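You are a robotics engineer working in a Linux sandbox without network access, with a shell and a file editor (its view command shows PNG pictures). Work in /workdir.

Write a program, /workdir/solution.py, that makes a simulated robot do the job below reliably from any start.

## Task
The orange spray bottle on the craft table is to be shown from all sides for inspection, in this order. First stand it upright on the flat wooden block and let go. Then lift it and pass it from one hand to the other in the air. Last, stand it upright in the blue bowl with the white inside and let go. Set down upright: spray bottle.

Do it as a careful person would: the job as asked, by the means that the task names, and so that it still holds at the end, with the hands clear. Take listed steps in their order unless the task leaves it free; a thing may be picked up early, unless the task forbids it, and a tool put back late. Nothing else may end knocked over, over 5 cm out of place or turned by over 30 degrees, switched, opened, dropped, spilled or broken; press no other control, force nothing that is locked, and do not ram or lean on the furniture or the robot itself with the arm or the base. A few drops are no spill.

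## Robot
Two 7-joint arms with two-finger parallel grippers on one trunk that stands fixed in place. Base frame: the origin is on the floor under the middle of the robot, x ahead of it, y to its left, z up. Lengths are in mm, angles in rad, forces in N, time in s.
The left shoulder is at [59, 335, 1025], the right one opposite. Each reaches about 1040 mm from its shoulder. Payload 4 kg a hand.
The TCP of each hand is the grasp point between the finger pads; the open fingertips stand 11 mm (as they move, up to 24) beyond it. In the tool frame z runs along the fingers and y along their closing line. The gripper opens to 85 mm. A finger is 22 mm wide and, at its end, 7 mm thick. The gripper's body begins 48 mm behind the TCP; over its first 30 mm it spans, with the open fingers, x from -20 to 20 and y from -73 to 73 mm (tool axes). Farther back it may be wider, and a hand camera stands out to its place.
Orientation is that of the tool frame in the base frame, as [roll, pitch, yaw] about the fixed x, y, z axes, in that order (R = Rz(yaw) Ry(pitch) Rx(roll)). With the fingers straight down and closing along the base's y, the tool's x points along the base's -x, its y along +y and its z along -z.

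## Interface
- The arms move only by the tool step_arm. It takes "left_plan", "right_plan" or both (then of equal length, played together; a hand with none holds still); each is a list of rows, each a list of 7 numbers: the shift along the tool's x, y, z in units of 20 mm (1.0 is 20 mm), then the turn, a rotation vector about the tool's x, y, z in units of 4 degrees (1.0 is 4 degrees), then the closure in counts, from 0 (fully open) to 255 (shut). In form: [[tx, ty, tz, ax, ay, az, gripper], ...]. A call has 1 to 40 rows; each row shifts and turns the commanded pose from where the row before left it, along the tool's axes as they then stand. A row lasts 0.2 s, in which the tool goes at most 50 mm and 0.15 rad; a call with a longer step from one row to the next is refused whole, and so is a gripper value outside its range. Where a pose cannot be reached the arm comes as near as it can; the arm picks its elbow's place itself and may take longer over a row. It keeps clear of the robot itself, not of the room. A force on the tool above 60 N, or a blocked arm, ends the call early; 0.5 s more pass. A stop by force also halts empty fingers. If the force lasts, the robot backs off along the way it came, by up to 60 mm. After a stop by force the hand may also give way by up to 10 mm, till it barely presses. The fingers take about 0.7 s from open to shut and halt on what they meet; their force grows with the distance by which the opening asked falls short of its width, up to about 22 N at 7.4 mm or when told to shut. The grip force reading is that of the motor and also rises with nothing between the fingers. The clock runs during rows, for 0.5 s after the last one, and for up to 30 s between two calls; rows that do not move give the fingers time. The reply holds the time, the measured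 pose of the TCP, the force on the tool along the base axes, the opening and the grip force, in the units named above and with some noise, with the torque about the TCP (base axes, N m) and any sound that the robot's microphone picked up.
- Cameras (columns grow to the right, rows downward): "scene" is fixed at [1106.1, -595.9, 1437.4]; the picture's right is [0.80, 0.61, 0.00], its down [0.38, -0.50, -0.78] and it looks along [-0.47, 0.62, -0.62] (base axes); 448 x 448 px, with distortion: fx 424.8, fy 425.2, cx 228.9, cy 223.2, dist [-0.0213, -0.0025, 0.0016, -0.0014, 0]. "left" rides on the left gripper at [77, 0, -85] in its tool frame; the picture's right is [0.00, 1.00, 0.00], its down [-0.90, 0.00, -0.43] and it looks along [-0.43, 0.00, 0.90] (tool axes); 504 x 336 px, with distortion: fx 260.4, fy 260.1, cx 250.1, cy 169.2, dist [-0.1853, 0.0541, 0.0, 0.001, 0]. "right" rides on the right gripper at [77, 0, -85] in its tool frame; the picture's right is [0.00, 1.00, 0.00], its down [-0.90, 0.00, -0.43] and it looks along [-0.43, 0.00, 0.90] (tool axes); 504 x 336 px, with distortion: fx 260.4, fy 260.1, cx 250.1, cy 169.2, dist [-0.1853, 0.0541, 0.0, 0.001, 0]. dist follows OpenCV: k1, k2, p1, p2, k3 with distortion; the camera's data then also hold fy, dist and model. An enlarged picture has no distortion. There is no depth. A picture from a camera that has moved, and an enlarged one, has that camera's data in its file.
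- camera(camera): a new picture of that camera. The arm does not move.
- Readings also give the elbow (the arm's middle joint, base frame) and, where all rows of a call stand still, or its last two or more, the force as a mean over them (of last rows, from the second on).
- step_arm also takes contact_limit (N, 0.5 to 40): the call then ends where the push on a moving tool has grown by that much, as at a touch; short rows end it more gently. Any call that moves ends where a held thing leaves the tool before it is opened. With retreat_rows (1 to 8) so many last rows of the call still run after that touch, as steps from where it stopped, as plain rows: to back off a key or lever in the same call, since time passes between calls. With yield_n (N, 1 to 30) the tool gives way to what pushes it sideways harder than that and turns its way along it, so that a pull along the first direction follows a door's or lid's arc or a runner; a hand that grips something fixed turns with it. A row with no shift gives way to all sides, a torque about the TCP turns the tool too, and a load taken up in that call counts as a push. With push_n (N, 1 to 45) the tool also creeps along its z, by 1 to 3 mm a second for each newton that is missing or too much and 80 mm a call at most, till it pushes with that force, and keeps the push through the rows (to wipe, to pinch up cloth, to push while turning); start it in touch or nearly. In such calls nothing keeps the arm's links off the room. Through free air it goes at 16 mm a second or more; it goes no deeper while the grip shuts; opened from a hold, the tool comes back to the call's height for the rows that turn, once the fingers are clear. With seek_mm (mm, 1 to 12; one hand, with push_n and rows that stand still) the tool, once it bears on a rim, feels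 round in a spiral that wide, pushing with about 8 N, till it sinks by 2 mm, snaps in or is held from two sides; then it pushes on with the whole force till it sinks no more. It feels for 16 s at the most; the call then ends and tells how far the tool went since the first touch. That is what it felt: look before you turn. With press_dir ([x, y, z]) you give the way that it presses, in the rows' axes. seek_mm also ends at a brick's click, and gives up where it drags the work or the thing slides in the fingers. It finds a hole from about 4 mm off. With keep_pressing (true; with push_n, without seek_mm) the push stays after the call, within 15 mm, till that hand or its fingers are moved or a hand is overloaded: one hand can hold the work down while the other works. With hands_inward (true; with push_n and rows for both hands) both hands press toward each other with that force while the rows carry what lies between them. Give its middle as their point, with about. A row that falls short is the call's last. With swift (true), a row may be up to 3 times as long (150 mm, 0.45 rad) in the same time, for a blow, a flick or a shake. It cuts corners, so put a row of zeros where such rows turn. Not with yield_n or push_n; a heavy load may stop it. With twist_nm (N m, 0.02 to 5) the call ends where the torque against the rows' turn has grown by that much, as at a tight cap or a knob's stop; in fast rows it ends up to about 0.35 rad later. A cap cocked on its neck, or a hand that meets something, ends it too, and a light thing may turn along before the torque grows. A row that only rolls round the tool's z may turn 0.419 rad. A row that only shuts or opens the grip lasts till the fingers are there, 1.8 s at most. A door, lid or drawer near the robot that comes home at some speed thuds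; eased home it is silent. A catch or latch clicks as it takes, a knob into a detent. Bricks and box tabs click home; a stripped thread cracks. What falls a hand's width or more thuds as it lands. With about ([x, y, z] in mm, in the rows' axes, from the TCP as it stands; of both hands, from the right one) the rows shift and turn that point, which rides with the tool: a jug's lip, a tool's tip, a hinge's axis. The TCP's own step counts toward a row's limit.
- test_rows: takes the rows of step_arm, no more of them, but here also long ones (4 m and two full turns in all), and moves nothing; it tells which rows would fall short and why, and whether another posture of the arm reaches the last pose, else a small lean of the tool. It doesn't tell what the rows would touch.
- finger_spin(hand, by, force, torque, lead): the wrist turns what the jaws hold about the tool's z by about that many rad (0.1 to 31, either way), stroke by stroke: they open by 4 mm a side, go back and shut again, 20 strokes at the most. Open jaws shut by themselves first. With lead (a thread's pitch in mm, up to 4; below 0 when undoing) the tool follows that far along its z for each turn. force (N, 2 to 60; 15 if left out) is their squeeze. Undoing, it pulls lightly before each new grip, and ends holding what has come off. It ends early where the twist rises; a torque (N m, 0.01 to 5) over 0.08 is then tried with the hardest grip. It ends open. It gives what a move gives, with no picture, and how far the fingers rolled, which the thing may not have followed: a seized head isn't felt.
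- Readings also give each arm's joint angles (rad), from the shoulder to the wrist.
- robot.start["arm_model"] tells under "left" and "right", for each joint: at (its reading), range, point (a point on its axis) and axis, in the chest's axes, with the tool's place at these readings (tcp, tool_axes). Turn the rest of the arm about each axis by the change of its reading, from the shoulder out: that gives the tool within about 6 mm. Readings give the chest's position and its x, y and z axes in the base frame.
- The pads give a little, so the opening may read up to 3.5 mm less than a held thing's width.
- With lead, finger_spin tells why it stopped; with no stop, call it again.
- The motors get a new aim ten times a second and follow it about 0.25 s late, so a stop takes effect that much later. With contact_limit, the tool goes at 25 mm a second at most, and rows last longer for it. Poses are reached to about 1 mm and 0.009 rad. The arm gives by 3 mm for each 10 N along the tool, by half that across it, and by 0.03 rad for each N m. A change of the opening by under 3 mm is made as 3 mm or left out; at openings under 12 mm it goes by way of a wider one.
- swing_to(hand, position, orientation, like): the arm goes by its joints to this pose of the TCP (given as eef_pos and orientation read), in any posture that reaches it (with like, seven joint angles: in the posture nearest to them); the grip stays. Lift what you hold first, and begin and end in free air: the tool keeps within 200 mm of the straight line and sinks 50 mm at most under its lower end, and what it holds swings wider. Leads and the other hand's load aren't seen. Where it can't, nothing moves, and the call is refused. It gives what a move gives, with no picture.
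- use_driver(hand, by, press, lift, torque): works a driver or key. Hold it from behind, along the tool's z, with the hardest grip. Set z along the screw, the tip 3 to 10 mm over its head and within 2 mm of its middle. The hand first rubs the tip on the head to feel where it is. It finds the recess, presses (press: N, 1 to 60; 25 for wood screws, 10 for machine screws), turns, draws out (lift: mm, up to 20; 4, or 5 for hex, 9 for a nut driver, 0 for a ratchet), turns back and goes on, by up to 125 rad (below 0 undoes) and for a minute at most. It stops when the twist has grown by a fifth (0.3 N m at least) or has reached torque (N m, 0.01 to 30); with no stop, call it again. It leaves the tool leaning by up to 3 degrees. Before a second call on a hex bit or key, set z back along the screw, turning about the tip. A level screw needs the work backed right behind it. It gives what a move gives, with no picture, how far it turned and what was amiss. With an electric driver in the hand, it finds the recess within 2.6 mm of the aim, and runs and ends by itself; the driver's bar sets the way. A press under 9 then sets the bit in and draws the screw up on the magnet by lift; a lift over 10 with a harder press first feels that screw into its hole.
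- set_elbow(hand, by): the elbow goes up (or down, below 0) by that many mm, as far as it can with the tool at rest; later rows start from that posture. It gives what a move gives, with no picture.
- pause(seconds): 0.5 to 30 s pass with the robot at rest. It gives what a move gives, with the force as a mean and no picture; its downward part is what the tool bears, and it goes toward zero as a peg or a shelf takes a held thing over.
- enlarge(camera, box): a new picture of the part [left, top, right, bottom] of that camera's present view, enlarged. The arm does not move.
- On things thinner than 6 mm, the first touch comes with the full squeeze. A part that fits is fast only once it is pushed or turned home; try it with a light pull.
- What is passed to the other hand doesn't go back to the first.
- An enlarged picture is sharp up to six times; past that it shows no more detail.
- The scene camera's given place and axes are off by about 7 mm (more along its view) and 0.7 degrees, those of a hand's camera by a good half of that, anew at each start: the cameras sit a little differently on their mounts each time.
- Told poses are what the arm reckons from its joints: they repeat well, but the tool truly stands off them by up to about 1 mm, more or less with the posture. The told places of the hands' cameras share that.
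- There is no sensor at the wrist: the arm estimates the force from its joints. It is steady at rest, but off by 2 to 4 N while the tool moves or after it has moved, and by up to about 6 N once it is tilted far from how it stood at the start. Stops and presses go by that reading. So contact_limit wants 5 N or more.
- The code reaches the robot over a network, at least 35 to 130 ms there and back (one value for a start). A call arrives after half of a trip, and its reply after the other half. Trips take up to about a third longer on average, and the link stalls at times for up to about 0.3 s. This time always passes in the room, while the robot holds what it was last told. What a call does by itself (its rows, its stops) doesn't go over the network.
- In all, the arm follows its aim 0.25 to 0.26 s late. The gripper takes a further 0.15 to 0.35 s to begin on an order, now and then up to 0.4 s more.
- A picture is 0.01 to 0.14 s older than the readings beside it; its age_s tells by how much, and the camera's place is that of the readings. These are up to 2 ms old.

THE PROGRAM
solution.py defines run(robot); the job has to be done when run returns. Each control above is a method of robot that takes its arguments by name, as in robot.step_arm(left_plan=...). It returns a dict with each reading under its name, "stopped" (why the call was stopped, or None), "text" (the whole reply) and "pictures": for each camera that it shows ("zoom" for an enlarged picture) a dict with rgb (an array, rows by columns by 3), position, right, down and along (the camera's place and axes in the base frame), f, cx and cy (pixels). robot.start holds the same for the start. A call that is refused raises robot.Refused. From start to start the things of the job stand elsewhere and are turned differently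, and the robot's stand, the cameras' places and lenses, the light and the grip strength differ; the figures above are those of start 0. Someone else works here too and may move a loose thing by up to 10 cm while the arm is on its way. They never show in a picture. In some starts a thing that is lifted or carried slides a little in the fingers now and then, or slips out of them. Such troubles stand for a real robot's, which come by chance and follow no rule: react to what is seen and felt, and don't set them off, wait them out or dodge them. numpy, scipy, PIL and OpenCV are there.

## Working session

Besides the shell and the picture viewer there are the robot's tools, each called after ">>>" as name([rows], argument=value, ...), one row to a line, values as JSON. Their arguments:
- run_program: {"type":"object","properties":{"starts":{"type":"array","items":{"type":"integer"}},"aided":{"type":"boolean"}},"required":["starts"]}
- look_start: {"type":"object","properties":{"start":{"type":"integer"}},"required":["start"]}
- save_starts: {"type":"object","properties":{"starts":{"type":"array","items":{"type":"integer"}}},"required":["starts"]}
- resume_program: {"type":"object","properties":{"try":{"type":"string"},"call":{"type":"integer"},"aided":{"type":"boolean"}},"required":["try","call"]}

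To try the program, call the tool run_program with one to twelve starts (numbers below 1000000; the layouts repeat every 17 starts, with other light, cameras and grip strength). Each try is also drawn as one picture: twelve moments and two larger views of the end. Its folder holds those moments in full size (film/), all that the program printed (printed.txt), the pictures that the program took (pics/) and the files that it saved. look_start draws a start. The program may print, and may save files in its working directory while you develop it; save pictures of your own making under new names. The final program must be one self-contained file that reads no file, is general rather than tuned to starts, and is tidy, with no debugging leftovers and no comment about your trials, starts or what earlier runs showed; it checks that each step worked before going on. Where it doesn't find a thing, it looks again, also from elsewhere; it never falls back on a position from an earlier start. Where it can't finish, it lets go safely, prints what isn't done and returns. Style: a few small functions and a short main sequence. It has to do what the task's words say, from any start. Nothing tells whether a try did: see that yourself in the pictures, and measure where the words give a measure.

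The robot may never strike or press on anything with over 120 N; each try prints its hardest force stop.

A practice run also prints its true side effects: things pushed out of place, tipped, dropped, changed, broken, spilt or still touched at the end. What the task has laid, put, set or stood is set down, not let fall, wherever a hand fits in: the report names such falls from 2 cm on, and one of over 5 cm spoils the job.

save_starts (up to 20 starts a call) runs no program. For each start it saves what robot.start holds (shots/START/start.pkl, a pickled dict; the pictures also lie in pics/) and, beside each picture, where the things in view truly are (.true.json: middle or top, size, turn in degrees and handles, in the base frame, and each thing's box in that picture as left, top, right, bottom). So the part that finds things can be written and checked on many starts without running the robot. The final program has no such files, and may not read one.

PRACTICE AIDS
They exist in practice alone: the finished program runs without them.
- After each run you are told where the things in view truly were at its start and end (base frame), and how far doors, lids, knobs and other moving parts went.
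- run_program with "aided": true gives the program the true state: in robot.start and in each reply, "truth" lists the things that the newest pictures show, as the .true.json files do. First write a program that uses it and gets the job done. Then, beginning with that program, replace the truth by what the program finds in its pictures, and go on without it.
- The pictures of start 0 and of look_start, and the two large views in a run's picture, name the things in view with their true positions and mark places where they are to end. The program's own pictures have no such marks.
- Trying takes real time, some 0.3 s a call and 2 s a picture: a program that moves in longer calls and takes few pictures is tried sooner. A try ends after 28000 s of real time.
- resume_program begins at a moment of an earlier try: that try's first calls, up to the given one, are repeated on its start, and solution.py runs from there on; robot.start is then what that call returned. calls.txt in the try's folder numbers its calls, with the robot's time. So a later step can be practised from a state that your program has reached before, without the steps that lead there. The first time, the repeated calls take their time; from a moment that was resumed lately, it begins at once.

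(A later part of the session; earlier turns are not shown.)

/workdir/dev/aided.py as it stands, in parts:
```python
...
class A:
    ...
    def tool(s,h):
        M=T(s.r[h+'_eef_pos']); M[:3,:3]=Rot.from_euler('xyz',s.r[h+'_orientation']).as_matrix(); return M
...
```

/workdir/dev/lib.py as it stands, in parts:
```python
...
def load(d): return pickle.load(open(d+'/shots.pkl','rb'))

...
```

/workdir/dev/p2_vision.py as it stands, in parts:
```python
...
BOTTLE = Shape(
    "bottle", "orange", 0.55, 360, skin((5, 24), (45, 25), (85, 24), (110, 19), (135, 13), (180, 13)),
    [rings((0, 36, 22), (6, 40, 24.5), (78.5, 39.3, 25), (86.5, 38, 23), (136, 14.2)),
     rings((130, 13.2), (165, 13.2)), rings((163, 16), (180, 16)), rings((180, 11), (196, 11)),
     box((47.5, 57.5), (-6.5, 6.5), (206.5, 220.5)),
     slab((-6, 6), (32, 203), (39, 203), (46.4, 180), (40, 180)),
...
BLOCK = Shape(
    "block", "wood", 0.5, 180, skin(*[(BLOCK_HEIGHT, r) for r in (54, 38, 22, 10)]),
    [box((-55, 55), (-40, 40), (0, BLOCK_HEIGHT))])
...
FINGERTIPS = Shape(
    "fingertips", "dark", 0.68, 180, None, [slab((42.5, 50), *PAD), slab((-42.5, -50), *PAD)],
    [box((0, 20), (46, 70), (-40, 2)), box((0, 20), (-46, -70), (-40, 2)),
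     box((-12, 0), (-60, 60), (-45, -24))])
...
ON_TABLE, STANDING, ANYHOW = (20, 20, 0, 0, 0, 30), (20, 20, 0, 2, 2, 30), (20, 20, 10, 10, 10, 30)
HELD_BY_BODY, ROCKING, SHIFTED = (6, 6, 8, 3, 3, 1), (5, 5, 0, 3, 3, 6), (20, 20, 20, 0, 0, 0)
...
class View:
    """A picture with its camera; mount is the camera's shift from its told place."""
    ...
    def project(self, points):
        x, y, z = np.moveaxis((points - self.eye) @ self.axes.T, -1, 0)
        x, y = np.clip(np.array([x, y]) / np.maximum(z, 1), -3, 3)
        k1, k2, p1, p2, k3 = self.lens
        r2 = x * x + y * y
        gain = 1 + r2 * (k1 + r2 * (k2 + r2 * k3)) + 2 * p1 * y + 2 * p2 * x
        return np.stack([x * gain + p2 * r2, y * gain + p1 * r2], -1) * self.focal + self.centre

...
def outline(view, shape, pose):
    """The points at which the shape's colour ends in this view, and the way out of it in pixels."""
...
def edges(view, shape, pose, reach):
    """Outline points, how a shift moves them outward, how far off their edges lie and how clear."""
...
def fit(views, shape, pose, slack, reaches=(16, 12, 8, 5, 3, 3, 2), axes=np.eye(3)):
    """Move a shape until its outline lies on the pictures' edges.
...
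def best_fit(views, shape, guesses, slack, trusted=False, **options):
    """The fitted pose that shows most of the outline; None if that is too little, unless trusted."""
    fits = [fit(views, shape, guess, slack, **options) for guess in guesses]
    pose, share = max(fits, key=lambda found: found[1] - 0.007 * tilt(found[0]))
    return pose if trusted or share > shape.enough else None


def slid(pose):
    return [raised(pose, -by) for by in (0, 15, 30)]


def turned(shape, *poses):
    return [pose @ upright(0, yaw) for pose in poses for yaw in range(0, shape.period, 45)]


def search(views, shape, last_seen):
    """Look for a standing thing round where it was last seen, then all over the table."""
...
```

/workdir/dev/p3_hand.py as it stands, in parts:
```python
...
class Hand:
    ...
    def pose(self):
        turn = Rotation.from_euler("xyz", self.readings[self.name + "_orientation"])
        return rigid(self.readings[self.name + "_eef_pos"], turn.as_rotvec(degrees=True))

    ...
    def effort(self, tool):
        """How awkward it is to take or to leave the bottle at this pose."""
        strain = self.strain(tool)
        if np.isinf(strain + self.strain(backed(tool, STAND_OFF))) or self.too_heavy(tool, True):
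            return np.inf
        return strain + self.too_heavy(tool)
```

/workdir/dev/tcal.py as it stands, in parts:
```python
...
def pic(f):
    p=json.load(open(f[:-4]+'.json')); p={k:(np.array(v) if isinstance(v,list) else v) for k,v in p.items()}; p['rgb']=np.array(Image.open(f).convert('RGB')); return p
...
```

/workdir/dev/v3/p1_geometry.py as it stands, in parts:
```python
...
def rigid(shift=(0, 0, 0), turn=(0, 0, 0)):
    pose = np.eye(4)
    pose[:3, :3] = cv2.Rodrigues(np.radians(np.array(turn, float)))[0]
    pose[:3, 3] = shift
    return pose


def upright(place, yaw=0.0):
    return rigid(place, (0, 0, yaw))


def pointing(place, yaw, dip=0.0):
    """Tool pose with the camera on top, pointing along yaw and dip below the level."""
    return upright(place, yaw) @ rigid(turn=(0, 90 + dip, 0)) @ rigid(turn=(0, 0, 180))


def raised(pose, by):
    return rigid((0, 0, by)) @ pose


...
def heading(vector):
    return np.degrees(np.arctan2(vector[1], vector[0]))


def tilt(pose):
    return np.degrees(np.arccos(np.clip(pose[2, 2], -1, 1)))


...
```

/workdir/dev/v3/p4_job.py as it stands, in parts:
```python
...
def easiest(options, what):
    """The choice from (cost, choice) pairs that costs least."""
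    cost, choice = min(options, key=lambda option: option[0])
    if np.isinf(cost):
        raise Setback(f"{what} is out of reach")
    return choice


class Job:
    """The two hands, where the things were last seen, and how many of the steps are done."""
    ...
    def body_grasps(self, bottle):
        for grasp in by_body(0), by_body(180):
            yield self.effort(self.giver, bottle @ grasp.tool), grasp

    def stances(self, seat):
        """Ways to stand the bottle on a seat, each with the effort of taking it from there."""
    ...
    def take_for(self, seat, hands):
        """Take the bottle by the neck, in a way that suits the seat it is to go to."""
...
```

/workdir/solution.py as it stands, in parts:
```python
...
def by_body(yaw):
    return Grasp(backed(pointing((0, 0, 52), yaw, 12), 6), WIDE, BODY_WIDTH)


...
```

View /tmp/sheet.png

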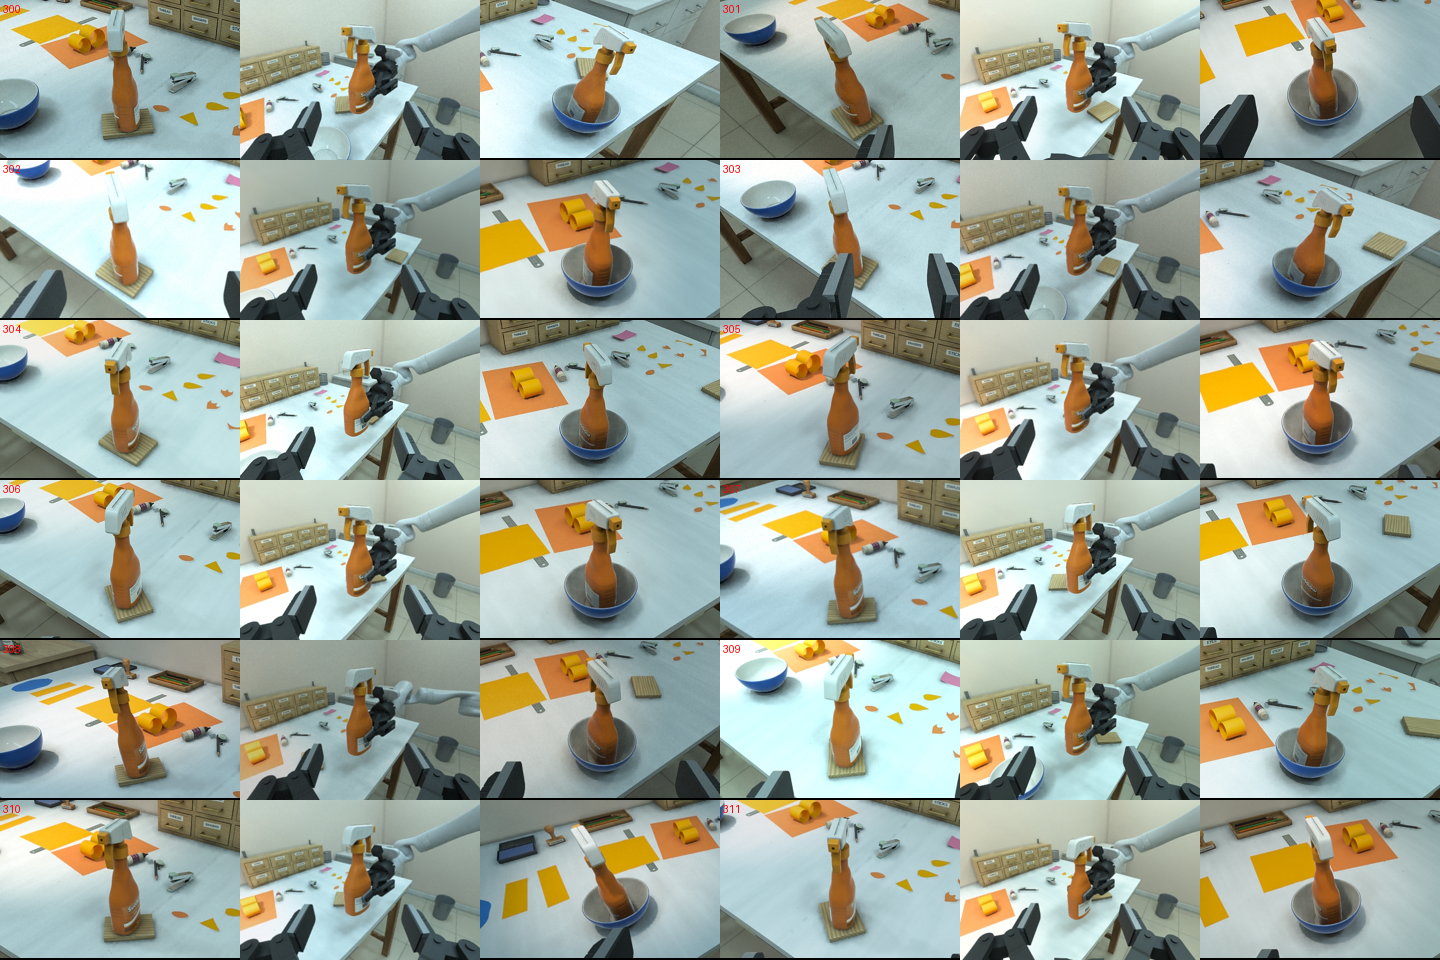

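View /workdir/runs/041_start310/film.png

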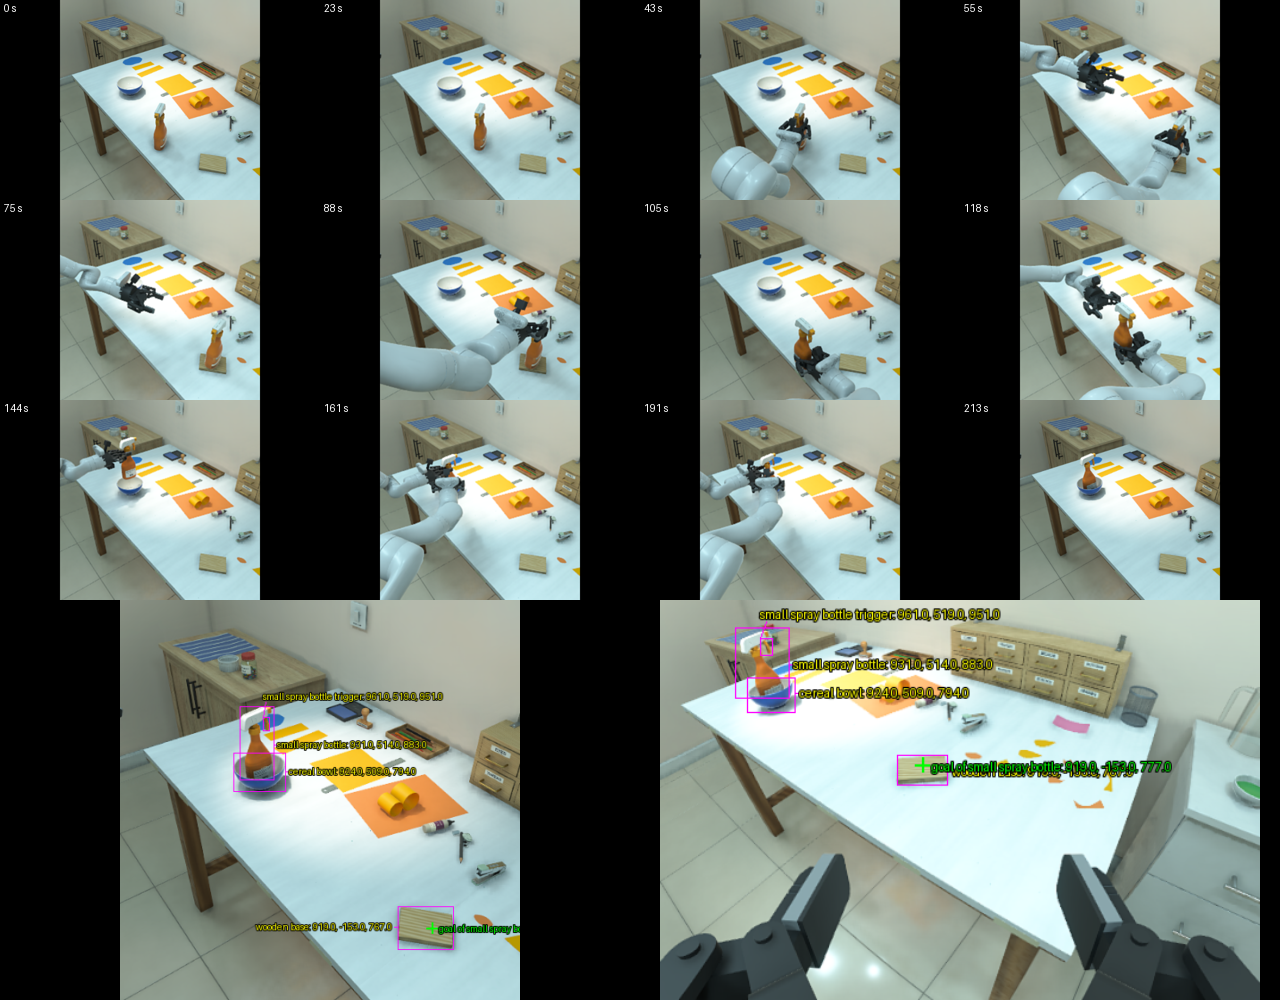

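>>> run_program(starts=[312,313,314,315,316,317,318,319,320,321,322,323])

```text
start 312: the program ran to its end; ended at 178 s after 100 calls; force stops 0; side effects: none; picture: runs/042_start312/film.png
truly, at the start (base frame, mm): small spray bottle middle [715.0, 101.0, 872.0], turned -87.0 degrees; wooden base middle [793.0, -81.0, 767.0], turned -4.0 degrees; cereal bowl middle [784.0, 352.0, 794.0], turned 28.0 degrees; small spray bottle trigger middle [713.0, 132.0, 940.0], turned to -0.0 degrees (shut 0.0, open 20.0)
truly, at the end (base frame, mm): small spray bottle middle [774.0, 350.0, 883.0], turned -7.0 degrees; wooden base middle [793.0, -81.0, 767.0], turned -4.0 degrees; cereal bowl middle [784.0, 352.0, 794.0], turned 28.0 degrees; small spray bottle trigger middle [743.0, 351.0, 950.0], turned to -0.0 degrees (shut 0.0, open 20.0)
truly, parts that move: small spray bottle trigger turns from 0 (shut) to 20 (open) degrees: -0 at the start, -0 to -0 on the way, -0 at the end; stapler top turns from -9 (shut) to -140 (open) degrees: -8.8 at the start, -8.8 to -8.8 on the way, -8.8 at the end; staple magazine turns from -7 (shut) to 2 (open) degrees: -6.6 at the start, -6.6 to -6.6 on the way, -6.6 at the end

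start 313: the program ran to its end; ended at 192 s after 114 calls; force stops 0; side effects: none; picture: runs/042_start313/film.png
truly, at the start (base frame, mm): small spray bottle middle [794.0, 108.0, 872.0], turned 13.0 degrees; wooden base middle [736.0, -8.0, 767.0], turned -161.0 degrees; cereal bowl middle [697.0, 312.0, 794.0], turned 16.0 degrees
truly, at the end (base frame, mm): small spray bottle middle [704.0, 307.0, 883.0], turned 152.0 degrees; wooden base middle [736.0, -8.0, 767.0], turned -161.0 degrees; cereal bowl middle [697.0, 312.0, 794.0], turned 16.0 degrees; small spray bottle trigger middle [730.0, 291.0, 951.0], turned to -0.0 degrees (shut 0.0, open 20.0)
truly, parts that move: small spray bottle trigger turns from 0 (shut) to 20 (open) degrees: -0 at the start, -0 to -0 on the way, -0 at the end; stapler top turns from -9 (shut) to -140 (open) degrees: -8.8 at the start, -8.8 to -8.8 on the way, -8.8 at the end; staple magazine turns from -7 (shut) to 2 (open) degrees: -6.6 at the start, -6.6 to -6.6 on the way, -6.6 at the end

start 314: the program ran to its end; ended at 197 s after 116 calls; force stops 0; side effects: none; picture: runs/042_start314/film.png
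truly, at the start (base frame, mm): small spray bottle middle [882.0, 35.0, 872.0], turned 180.0 degrees; wooden base middle [744.0, -233.0, 767.0], turned -9.0 degrees; cereal bowl middle [841.0, 268.0, 794.0], turned -99.0 degrees
truly, at the end (base frame, mm): small spray bottle middle [834.0, 275.0, 883.0], turned -11.0 degrees; wooden base middle [744.0, -233.0, 767.0], turned -9.0 degrees; cereal bowl middle [841.0, 268.0, 794.0], turned -99.0 degrees; small spray bottle trigger middle [804.0, 284.0, 951.0], turned to -0.0 degrees (shut 0.0, open 20.0)
truly, parts that move: small spray bottle trigger turns from 0 (shut) to 20 (open) degrees: -0 at the start, -0 to -0 on the way, -0 at the end; stapler top turns from -9 (shut) to -140 (open) degrees: -8.8 at the start, -8.8 to -8.8 on the way, -8.8 at the end; staple magazine turns from -7 (shut) to 2 (open) degrees: -6.6 at the start, -6.6 to -6.6 on the way, -6.6 at the end

start 315: the program ran to its end; ended at 222 s after 130 calls; force stops 0; side effects: none; picture: runs/042_start315/film.png
truly, at the start (base frame, mm): small spray bottle middle [724.0, 12.0, 872.0], turned 90.0 degrees; wooden base middle [886.0, -175.0, 767.0], turned 72.0 degrees; cereal bowl middle [869.0, 473.0, 794.0], turned 70.0 degrees; small spray bottle trigger middle [724.0, -18.0, 940.0], turned to -0.0 degrees (shut 0.0, open 20.0)
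truly, at the end (base frame, mm): small spray bottle middle [877.0, 476.0, 883.0], turned -177.0 degrees; wooden base middle [886.0, -175.0, 767.0], turned 72.0 degrees; cereal bowl middle [869.0, 473.0, 794.0], turned 70.0 degrees; small spray bottle trigger middle [906.0, 479.0, 951.0], turned to -0.0 degrees (shut 0.0, open 20.0)
truly, parts that move: small spray bottle trigger turns from 0 (shut) to 20 (open) degrees: -0 at the start, -0 to -0 on the way, -0 at the end; stapler top turns from -9 (shut) to -140 (open) degrees: -8.8 at the start, -8.8 to -8.8 on the way, -8.8 at the end; staple magazine turns from -7 (shut) to 2 (open) degrees: -6.6 at the start, -6.6 to -6.6 on the way, -6.6 at the end

start 316: the program ran to its end; ended at 208 s after 117 calls; force stops 0; side effects: none; picture: runs/042_start316/film.png
truly, at the start (base frame, mm): small spray bottle middle [845.0, 92.0, 872.0], turned 136.0 degrees; wooden base middle [765.0, -297.0, 767.0], turned -111.0 degrees; cereal bowl middle [706.0, 411.0, 794.0], turned 86.0 degrees
truly, at the end (base frame, mm): small spray bottle middle [714.0, 409.0, 883.0], turned 162.0 degrees; wooden base middle [765.0, -297.0, 767.0], turned -111.0 degrees; cereal bowl middle [706.0, 411.0, 794.0], turned 86.0 degrees; small spray bottle trigger middle [743.0, 401.0, 951.0], turned to -0.0 degrees (shut 0.0, open 20.0)
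truly, parts that move: small spray bottle trigger turns from 0 (shut) to 20 (open) degrees: -0 at the start, -0 to -0 on the way, -0 at the end; stapler top turns from -9 (shut) to -140 (open) degrees: -8.8 at the start, -8.8 to -8.8 on the way, -8.8 at the end; staple magazine turns from -7 (shut) to 2 (open) degrees: -6.6 at the start, -6.6 to -6.6 on the way, -6.6 at the end

start 317: the program ran to its end; ended at 181 s after 100 calls; force stops 0; side effects: none; picture: runs/042_start317/film.png
truly, at the start (base frame, mm): small spray bottle middle [920.0, 3.0, 872.0], turned -92.0 degrees; wooden base middle [887.0, -142.0, 767.0], turned -43.0 degrees; cereal bowl middle [749.0, 84.0, 794.0], turned -79.0 degrees
truly, at the end (base frame, mm): small spray bottle middle [744.0, 93.0, 883.0], turned -31.0 degrees; wooden base middle [887.0, -142.0, 767.0], turned -43.0 degrees; cereal bowl middle [749.0, 84.0, 794.0], turned -79.0 degrees; small spray bottle trigger middle [720.0, 113.0, 951.0], turned to -0.0 degrees (shut 0.0, open 20.0)
truly, parts that move: small spray bottle trigger turns from 0 (shut) to 20 (open) degrees: -0 at the start, -0 to -0 on the way, -0 at the end; stapler top turns from -9 (shut) to -140 (open) degrees: -8.8 at the start, -8.8 to -8.8 on the way, -8.8 at the end; staple magazine turns from -7 (shut) to 2 (open) degrees: -6.6 at the start, -6.6 to -6.6 on the way, -6.6 at the end

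start 318: the program ran to its end; ended at 90 s after 56 calls; force stops 0; side effects: none; picture: runs/042_start318/film.png
truly, at the start (base frame, mm): small spray bottle middle [856.0, 78.0, 872.0], turned -39.0 degrees; wooden base middle [721.0, -173.0, 767.0], turned -102.0 degrees; cereal bowl middle [774.0, 380.0, 794.0], turned 121.0 degrees; small spray bottle trigger middle [833.0, 98.0, 940.0], turned to -0.0 degrees (shut 0.0, open 20.0)
truly, at the end (base frame, mm): small spray bottle middle [726.0, -166.0, 886.0], turned -100.0 degrees; wooden base middle [721.0, -173.0, 767.0], turned -102.0 degrees; cereal bowl middle [774.0, 380.0, 794.0], turned 121.0 degrees; small spray bottle trigger middle [731.0, -136.0, 954.0], turned to -0.0 degrees (shut 0.0, open 20.0)
truly, parts that move: small spray bottle trigger turns from 0 (shut) to 20 (open) degrees: -0 at the start, -0 to -0 on the way, -0 at the end; stapler top turns from -9 (shut) to -140 (open) degrees: -8.8 at the start, -8.8 to -8.8 on the way, -8.8 at the end; staple magazine turns from -7 (shut) to 2 (open) degrees: -6.6 at the start, -6.6 to -6.6 on the way, -6.6 at the end
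the bottle's body is out of reach
the bottle's body is out of reach
the bottle's body is out of reach
the bottle's body is out of reach
the bottle's body is out of reach
Not done: passing it to the other hand, standing it in the bowl

start 319: the program ran to its end; ended at 187 s after 115 calls; force stops 0; side effects: none; picture: runs/042_start319/film.png
truly, at the start (base frame, mm): small spray bottle middle [758.0, -181.0, 872.0], turned -111.0 degrees; wooden base middle [722.0, -318.0, 767.0], turned -88.0 degrees; cereal bowl middle [869.0, 248.0, 794.0], turned -7.0 degrees; small spray bottle trigger middle [769.0, -153.0, 940.0], turned to -0.0 degrees (shut 0.0, open 20.0)
truly, at the end (base frame, mm): small spray bottle middle [863.0, 257.0, 883.0], turned -18.0 degrees; wooden base middle [722.0, -318.0, 767.0], turned -88.0 degrees; cereal bowl middle [869.0, 248.0, 794.0], turned -7.0 degrees; small spray bottle trigger middle [836.0, 271.0, 951.0], turned to -0.0 degrees (shut 0.0, open 20.0)
truly, parts that move: small spray bottle trigger turns from 0 (shut) to 20 (open) degrees: -0 at the start, -0 to -0 on the way, -0 at the end; stapler top turns from -9 (shut) to -140 (open) degrees: -8.8 at the start, -8.8 to -8.8 on the way, -8.8 at the end; staple magazine turns from -7 (shut) to 2 (open) degrees: -6.6 at the start, -6.6 to -6.6 on the way, -6.6 at the end

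start 320: the program ran to its end; ended at 376 s after 231 calls; force stops 0; side effects: none; picture: runs/042_start320/film.png
truly, at the start (base frame, mm): small spray bottle middle [888.0, -94.0, 872.0], turned -31.0 degrees; wooden base middle [723.0, -267.0, 767.0], turned 97.0 degrees; cereal bowl middle [755.0, 72.0, 794.0], turned 38.0 degrees
truly, at the end (base frame, mm): small spray bottle middle [746.0, 73.0, 883.0], turned -27.0 degrees; wooden base middle [723.0, -267.0, 767.0], turned 97.0 degrees; cereal bowl middle [755.0, 72.0, 794.0], turned 38.0 degrees
truly, parts that move: small spray bottle trigger turns from 0 (shut) to 20 (open) degrees: -0 at the start, -0 to -0 on the way, -0 at the end; stapler top turns from -9 (shut) to -140 (open) degrees: -8.8 at the start, -8.8 to -8.8 on the way, -8.8 at the end; staple magazine turns from -7 (shut) to 2 (open) degrees: -6.6 at the start, -6.6 to -6.6 on the way, -6.6 at the end
the bottle is not where it was
the bottle is not where it was

start 321: the program ran to its end; ended at 219 s after 130 calls; force stops 0; side effects: none; picture: runs/042_start321/film.png
truly, at the start (base frame, mm): small spray bottle middle [778.0, 55.0, 872.0], turned -16.0 degrees; wooden base middle [826.0, -262.0, 767.0], turned 88.0 degrees; cereal bowl middle [853.0, 228.0, 794.0], turned -54.0 degrees; small spray bottle trigger middle [748.0, 63.0, 940.0], turned to -0.0 degrees (shut 0.0, open 20.0)
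truly, at the end (base frame, mm): small spray bottle middle [858.0, 221.0, 883.0], turned 148.0 degrees; wooden base middle [826.0, -262.0, 767.0], turned 88.0 degrees; cereal bowl middle [853.0, 228.0, 794.0], turned -54.0 degrees
truly, parts that move: small spray bottle trigger turns from 0 (shut) to 20 (open) degrees: -0 at the start, -0 to -0 on the way, -0 at the end; stapler top turns from -9 (shut) to -140 (open) degrees: -8.8 at the start, -8.8 to -8.8 on the way, -8.8 at the end; staple magazine turns from -7 (shut) to 2 (open) degrees: -6.6 at the start, -6.6 to -6.6 on the way, -6.6 at the end

start 322: the program ran to its end; ended at 188 s after 102 calls; force stops 0; side effects: none; picture: runs/042_start322/film.png
truly, at the start (base frame, mm): small spray bottle middle [855.0, -1.0, 872.0], turned 132.0 degrees; wooden base middle [885.0, -215.0, 767.0], turned -156.0 degrees; cereal bowl middle [822.0, 295.0, 794.0], turned 116.0 degrees
truly, at the end (base frame, mm): small spray bottle middle [813.0, 295.0, 883.0], turned -13.0 degrees; wooden base middle [885.0, -215.0, 767.0], turned -156.0 degrees; cereal bowl middle [822.0, 295.0, 794.0], turned 116.0 degrees; small spray bottle trigger middle [783.0, 302.0, 951.0], turned to -0.0 degrees (shut 0.0, open 20.0)
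truly, parts that move: small spray bottle trigger turns from 0 (shut) to 20 (open) degrees: -0 at the start, -0 to -0 on the way, -0 at the end; stapler top turns from -9 (shut) to -140 (open) degrees: -8.8 at the start, -8.8 to -8.8 on the way, -8.8 at the end; staple magazine turns from -7 (shut) to 2 (open) degrees: -6.6 at the start, -6.6 to -6.6 on the way, -6.6 at the end

start 323: the program ran to its end; ended at 196 s after 114 calls; force stops 0; side effects: none; picture: runs/042_start323/film.png
truly, at the start (base frame, mm): small spray bottle middle [844.0, -72.0, 872.0], turned 149.0 degrees; wooden base middle [818.0, -239.0, 767.0], turned -123.0 degrees; cereal bowl middle [851.0, 284.0, 794.0], turned 164.0 degrees
truly, at the end (base frame, mm): small spray bottle middle [843.0, 289.0, 883.0], turned -8.0 degrees; wooden base middle [818.0, -239.0, 767.0], turned -123.0 degrees; cereal bowl middle [851.0, 284.0, 794.0], turned 163.0 degrees; small spray bottle trigger middle [814.0, 295.0, 951.0], turned to -0.0 degrees (shut 0.0, open 20.0)
truly, parts that move: small spray bottle trigger turns from 0 (shut) to 20 (open) degrees: -0 at the start, -0 to -0 on the way, -0 at the end; stapler top turns from -9 (shut) to -140 (open) degrees: -8.8 at the start, -8.8 to -8.8 on the way, -8.8 at the end; staple magazine turns from -7 (shut) to 2 (open) degrees: -6.6 at the start, -6.6 to -6.6 on the way, -6.6 at the end
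```

```bash
cd /workdir; for s in 318 320; do awk '{printf "%s", ($4=="step_arm")?".":(" " $1 substr($4,1,2))}' runs/042_start$s/calls.txt; echo; done
cat > dev/strip.py <<'E'
import sys,glob
from PIL import Image,ImageDraw
fs=[f for f in sorted(glob.glob('/workdir/runs/%s/pics/*.png'%sys.argv[1])) if '/000_' not in f][int(sys.argv[2]):int(sys.argv[3])]
W=Image.new('RGB',(1440,160*((len(fs)+5)//6)))
for k,f in enumerate(fs):
    im=Image.open(f).convert('RGB'); im.thumbnail((240,160)); W.paste(im,(k%6*240,k//6*160)); ImageDraw.Draw(W).text((k%6*240+3,k//6*160+3),f.split('/')[-1][:-4],fill=(255,0,0))
W.save(sys.argv[4])
E
python dev/strip.py 042_start318 4 16 /tmp/s318.png; python dev/strip.py 042_start320 10 46 /tmp/s320.png
```

```text
 1sw 2ca 3sw 4ca 5ca 6ca 7en 8en.. 11en 12en. 14ca 15en........ 24en. 26en.......... 37ca 38ca 39en 40en 41ca 42ca 43en 44en 45ca 46ca 47en 48en 49ca 50ca 51en 52en 53ca 54ca 55en 56en
 1sw 2ca 3sw 4ca 5ca 6ca 7en 8en.. 11en 12en. 14ca 15en.... 20se.... 25en. 27en.......... 38ca 39ca 40en 41en.. 44en 45en. 47ca 48en...... 55en........ 64en 65en. 67ca 68en.. 71ca 72ca 73en 74en.. 77en 78en. 80ca 81en........ 90en. 92en........... 104ca 105ca 106en 107en.. 110en 111en. 113ca 114en...... 121en........ 130en 131en. 133ca 134en.. 137ca 138ca 139en 140en... 144en 145en. 147ca 148en........ 157en. 159en.......... 170ca 171ca 172en 173en.. 176en 177en. 179ca 180en...... 187en.. 190ca. 192ca............... 208en. 210en........ 219en 220ca....... 228ca 229ca 230en 231en
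```

View /tmp/s318.png

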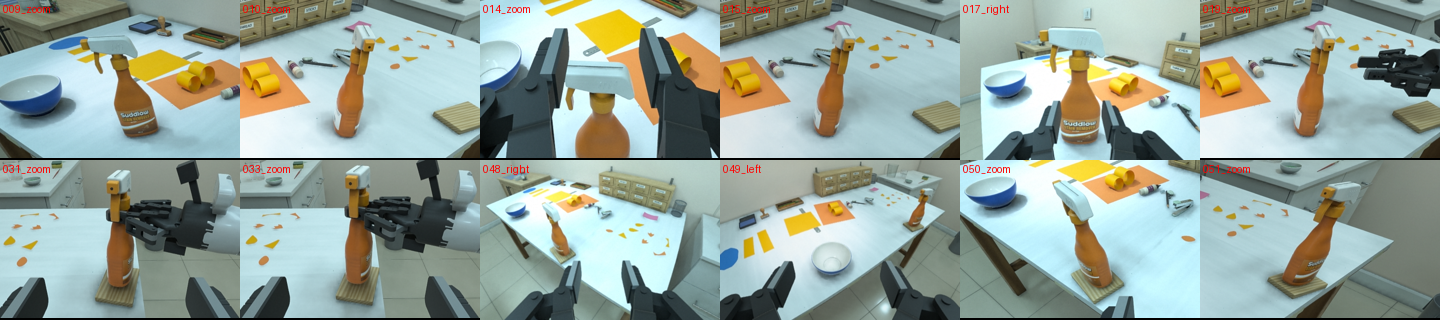

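View /tmp/s320.png

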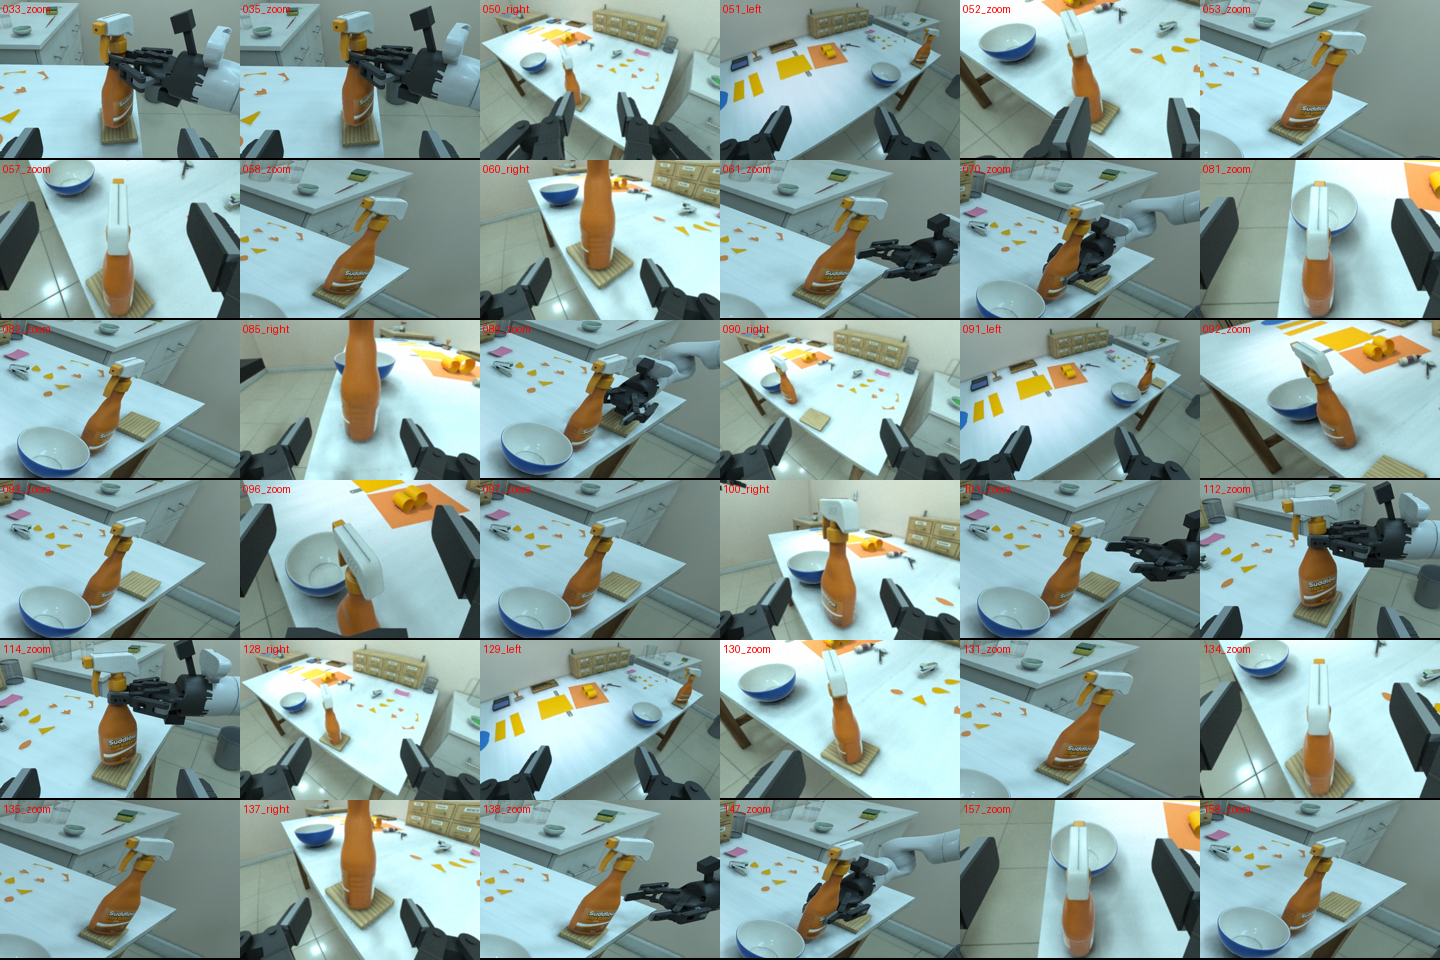

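```bash
cd /workdir; cat > dev/t320.py <<'E'
import sys,json; sys.path.insert(0,'/workdir'); sys.path.insert(0,'/workdir/dev')
from tcal import *
def mounts(D):
    M=[]
    for n,side in ('003_right',-1),('006_left',1):
        v=View(pic(D+n+'.png'),np.zeros(3)); pose=pointing((560,500*side,1090),-35*side,18)
        seen=best_fit([v],FINGERTIPS,[pose@rigid((x,y,0)) for x,y in product((-7,0,7),repeat=2)],SHIFTED,reaches=(6,5,4,3,2,1.5,1)); M.append(v.axes@(pose-seen)[:3,3])
    print('mounts',M); return M
def s(p): return '%s yaw %.0f tilt %.1f'%(p[:3,3],heading(p[:3,0]),tilt(p))
def meas(D,M,a,b,guess):
    vs=[View(pic(D+n+'.png'),m) for n,m in zip((a,b),M)]
    R=sorted([fit(vs,BOTTLE,g,ANYHOW) for g in turned(BOTTLE,guess)],key=lambda f:-(f[1]-.007*tilt(f[0])))
    print(a,' | '.join(s(p)+' %.2f'%sh for p,sh in R[:3])); return vs,R[0][0]
if __name__=='__main__':
    D='/workdir/runs/042_start320/pics/'; M=mounts(D); g=upright((740,-80,760),88)
    for n in '070_zoom','147_zoom':
        v=View(pic(D+n+'.png'),M[1]); print(n,[s(p)+' %.2f'%sh for p,sh in [fit([v],BOTTLE,x,HELD_BY_BODY) for x in slid(raised(g,34))]])
    meas(D,M,'081_zoom','082_zoom',g); vs,p=meas(D,M,'085_right','086_zoom',g); meas(D,M,'092_zoom','093_zoom',g)
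    o=[]
    for v in vs:
        m=v.maps['orange']; mm=np.dstack([np.nan_to_num(m)*255]*3); mm[np.isnan(m)]=(0,0,160); im=v.maps['rgb'].astype(np.uint8).copy()
        for q in v.project(outline(v,BOTTLE,p)[0]): cv2.circle(im,tuple(map(int,q)),1,(0,255,0),-1)
        o.append(cv2.resize(im,(504,336)))
    Image.fromarray(np.hstack(o)).save('/tmp/o.png')
    D='/workdir/runs/042_start318/pics/'; M=mounts(D); g=upright((863,72,760),141)
    meas(D,M,'014_zoom','015_zoom',g); meas(D,M,'017_right','018_zoom',g); meas(D,M,'050_zoom','051_zoom',upright((724,-175,774),80))
    print('block',s(search([View(pic(D+n+'.png'),m) for n,m in zip(('007_right','008_left'),M)],BLOCK,None)))
E
python dev/t320.py
```

```text
mounts [array([3.4, 4.4, 7. ]), array([ 6.4, -4.4, -0.7])]
070_zoom ['[739.9 -80.5 786.9] yaw 88 tilt 0.9 0.91', '[740.3 -81.5 782. ] yaw 88 tilt 0.5 0.91', '[740.9 -83.1 776.9] yaw 88 tilt 0.2 0.91']
147_zoom ['[739.9 -81.6 785.7] yaw 88 tilt 1.2 0.90', '[740.4 -82.7 780.7] yaw 88 tilt 0.7 0.90', '[740.8 -83.7 775.8] yaw 88 tilt 0.3 0.90']
081_zoom [738.2 -73.6 756.1] yaw 87 tilt 1.7 0.57 | [735.  -61.6 762.3] yaw 89 tilt 0.6 0.56 | [734.7 -60.3 762.4] yaw -82 tilt 5.5 0.55
085_right [738.9 -79.  756. ] yaw 87 tilt 1.5 0.75 | [738.7 -79.  756. ] yaw 87 tilt 1.5 0.75 | [739. -79. 756.] yaw 87 tilt 1.6 0.75
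092_zoom [741.7 -77.2 757.3] yaw 86 tilt 1.0 0.74 | [741.5 -77.3 757.6] yaw -93 tilt 0.9 0.55 | [739.4 -96.5 772. ] yaw 80 tilt 8.4 0.55
mounts [array([-2.1, -5.1,  0.2]), array([1. , 1.6, 2.1])]
014_zoom [863.9  71.  759.4] yaw 141 tilt 0.1 0.78 | [863.9  70.9 759.3] yaw 141 tilt 0.2 0.78 | [863.9  70.8 759.3] yaw 141 tilt 0.2 0.78Traceback (most recent call last):
  File "/workdir/dev/t320.py", line 26, in <module>
    meas(D,M,'014_zoom','015_zoom',g); meas(D,M,'017_right','018_zoom',g); meas(D,M,'050_zoom','051_zoom',upright((724,-175,774),80))
                                       ~~~~^^^^^^^^^^^^^^^^^^^^^^^^^^^^^^
  File "/workdir/dev/t320.py", line 11, in meas
    vs=[View(pic(D+n+'.png'),m) for n,m in zip((a,b),M)]
             ~~~^^^^^^^^^^^^
  File "/workdir/dev/tcal.py", line 6, in pic
    p=json.load(open(f[:-4]+'.json')); p={k:(np.array(v) if isinstance(v,list) else v) for k,v in p.items()}; p['rgb']=np.array(Image.open(f).convert('RGB')); return p
                ~~~~^^^^^^^^^^^^^^^^
FileNotFoundError: [Errno 2] No such file or directory: '/workdir/runs/042_start318/pics/018_zoom.json'
```

View /tmp/o.png

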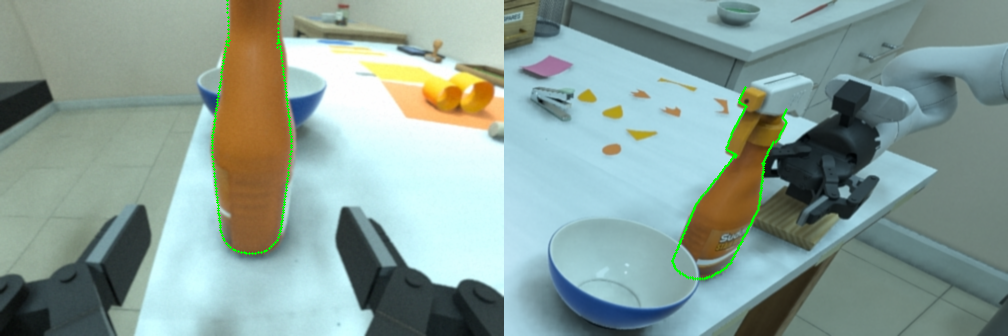

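```bash
cd /workdir; sed -i 's/018_zoom/019_zoom/' dev/t320.py; python dev/t320.py | tail -3 | cut -c1-70
cat > dev/tslid.py <<'E'
import sys,glob,pickle,re; sys.path.insert(0,'/workdir')
from solution import *
np.set_printoptions(suppress=True,precision=1,linewidth=170)
R=[]
for d in sorted(glob.glob('runs/029_*')+glob.glob('runs/032_*')+glob.glob('runs/040_*')):
    for s in pickle.load(open(d+'/shots.pkl','rb')):
        if 'has_slid' not in s['tag']: continue
        t=s['truth']['small spray bottle']; tool=s['tool']['right']
        b=min((tool@inv(by_body(y).tool) for y in(0,180)),key=lambda b:abs((heading(b[:3,0])-t['yaw'])%360-180))
        v=View(s['pic'],s['mount']); row=[b[2,3]-(t['centre'][2]-112.3)]
        for sl in (6,6,8,3,3,1),(6,6,20,3,3,1),(4,4,25,3,3,1):
            row.append(b[2,3]-best_fit([v],BOTTLE,slid(b),sl,trusted=True)[2,3])
        R.append(row)
R=np.array(R); ok=R[:,0]<8; print(len(R),'unslid true',R[ok,0].mean(),'mean',R[ok,1:].mean(0),'sd',R[ok,1:].std(0),'max',R[ok,1:].max(0)); print(R[~ok])
E
python dev/tslid.py
cat runs/029_*/printed.txt runs/032_*/printed.txt runs/040_*/printed.txt | grep '# measure_bottle[* ]' | grep -v 'measure_bottle bottle' | sed -E 's/.*share ([0-9.]+) /\1 /' | sort -n | awk 'NR<=10{print} END{print NR}'
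```

```text
017_right [864.4  71.6 758.1] yaw 141 tilt 0.5 0.80 | [864.3  71.6 758
050_zoom [ 724.1 -178.6  773.9] yaw 79 tilt 0.1 0.89 | [ 724.3 -178.6 
block [ 722.7 -180.6  760. ] yaw 79 tilt 0.0
25 unslid true 0.7696152544829097 mean [5.6 2.5 2.2] sd [3.8 2.6 2.7] max [12.8 10.1  9.5]
[[28.5 25.1 28.8 29.1]
 [34.7 22.8 27.5 26.5]]
0.65 err [-7.8 21.8 10.6] yaw 2.0 truetilt 0
0.69 err [ 1.8 -1.7 -0.9] yaw -1.7 truetilt 0
0.71 err [-1.6 -0.6  0.2] yaw -0.9 truetilt 0
0.71 err [0.4 0.8 1.9] yaw 0.3 truetilt 0
0.72 err [ 1.1 -0.2  0.2] yaw -0.5 truetilt 0
0.72 err [-2.   1.   2.1] yaw -1.1 truetilt 0
0.72 err [-4.3  3.8 -0.1] yaw 0.2 truetilt 0
0.73 err [-4.7  0.5  1.5] yaw -1.0 truetilt 0
0.73 err [0.8 0.1 0.4] yaw -0.4 truetilt 0
0.73 err [1.1 0.5 1.2] yaw 1.0 truetilt 0
261
```

```bash
cd /workdir; cat > dev/t320b.py <<'E'
import sys; sys.path.insert(0,'/workdir/dev')
from t320 import *
D='/workdir/runs/042_start320/pics/'; M=mounts(D); g=upright((740,-80,760),88)
meas(D,M,'157_zoom','158_zoom',g); meas(D,M,'057_zoom','058_zoom',upright((723,-267,774),57)); vs,p=meas(D,M,'081_zoom','082_zoom',g); o=[]
for v in vs:
    m=v.maps['orange']; mm=np.dstack([np.nan_to_num(m)*255]*3); mm[np.isnan(m)]=(0,0,160); im=v.maps['rgb'].astype(np.uint8).copy()
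    f,sh=fit([v],BOTTLE,p,(1,1,1,0,0,0)); pts,_,_,clear=edges(v,BOTTLE,p,3); print(sh)
    for q,c in zip(v.project(pts),clear): cv2.circle(im,tuple(map(int,q)),1,(0,0,255) if np.isnan(c) else (0,255,0) if c>.5 else (255,0,255),-1)
    o+=[cv2.resize(x,(378,252)) for x in (im,mm.astype(np.uint8))]
Image.fromarray(np.hstack(o)).save('/tmp/o.png')
E
python dev/t320b.py | cut -c1-150
```

```text
mounts [array([3.4, 4.4, 7. ]), array([ 6.4, -4.4, -0.7])]
157_zoom [738.4 -74.5 756.2] yaw 88 tilt 1.5 0.57 | [734.8 -61.5 762.1] yaw 89 tilt 0.7 0.56 | [735.3 -61.9 762.4] yaw -81 tilt 4.7 0.55
057_zoom [ 722.7 -264.6  766.3] yaw 58 tilt 1.0 0.81 | [ 722.7 -264.6  766.4] yaw 59 tilt 1.0 0.80 | [ 722.8 -264.6  766.2] yaw 58 tilt 1.1 0.80
081_zoom [738.2 -73.6 756.1] yaw 87 tilt 1.7 0.57 | [735.  -61.6 762.3] yaw 89 tilt 0.6 0.56 | [734.7 -60.3 762.4] yaw -82 tilt 5.5 0.55
0.37078702839371425
0.6837023999317583
```

View /tmp/o.png

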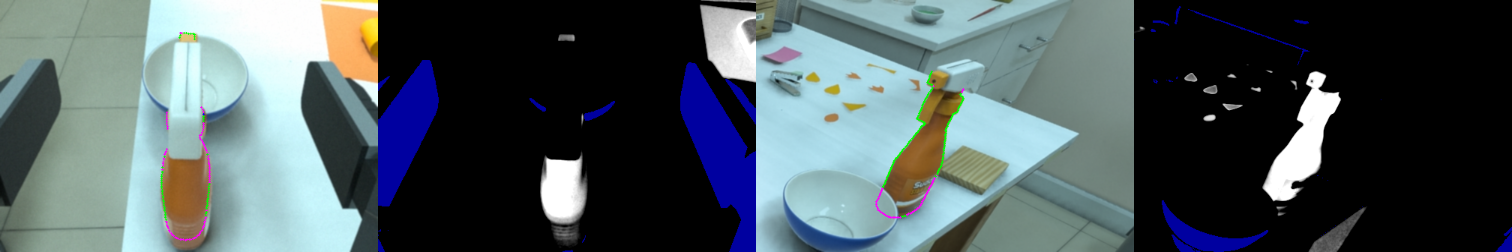

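```bash
cd /workdir; cat > dev/t318.py <<'E'
import sys; sys.path.insert(0,'/workdir/dev')
from t320 import *
class R: start=pickle.load(open('/workdir/shots/0/start.pkl','rb'))
j=Job(R); j.at=dict(block=upright((722.7,-180.6,760),79),bowl=upright((774,380,760)),bottle=upright((864,71,760),141))
for yaw in range(55,100,5): print(yaw,'%.2f'%min(c for c,_ in j.body_grasps(upright((724,-178.6,774),yaw))),end='; ')
print(); print([(round(heading(s_[:3,0])),round(float(c),2)) for c,s_ in j.stances(BLOCK) if np.isfinite(c)])
j.take=lambda hand,g: (print(hand.name,heading(g.tool[:3,2])),setattr(hand,'grasp',g)); h=j.take_for(BLOCK,j.hands)
print(s(easiest([(a+h.effort(st@h.grasp.tool),st) for a,st in j.stances(BLOCK)],'')))
D='/workdir/runs/042_start318/pics/'; M=mounts(D)
for n in '031_zoom','033_zoom':
    v=View(pic(D+n+'.png'),M[1]); print(n,s(best_fit([v],BOTTLE,[upright((722,-178,794),y) for y in (60,70,80)],ANYHOW)))
E
python dev/t318.py | cut -c1-250
```

```text
55 0.43; 60 0.56; 65 0.69; 70 0.82; 75 0.96; 80 inf; 85 inf; 90 inf; 95 inf; 
[(139, 3.15), (149, 2.78), (159, 2.38), (169, 1.97), (-141, 0.85), (-131, 0.92), (-121, 1.01), (-111, 1.11), (-41, 3.15), (-31, 2.78), (-21, 2.38), (-11, 1.97), (39, 0.85), (49, 0.92), (59, 1.01), (69, 1.11)]
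right -90.0
[ 722.7 -180.6  774. ] yaw 69 tilt 0.0
mounts [array([-2.1, -5.1,  0.2]), array([1. , 1.6, 2.1])]
031_zoom [ 716.6 -172.9  791.5] yaw 78 tilt 0.6
033_zoom [ 722.8 -177.5  793.8] yaw 80 tilt 2.5
```

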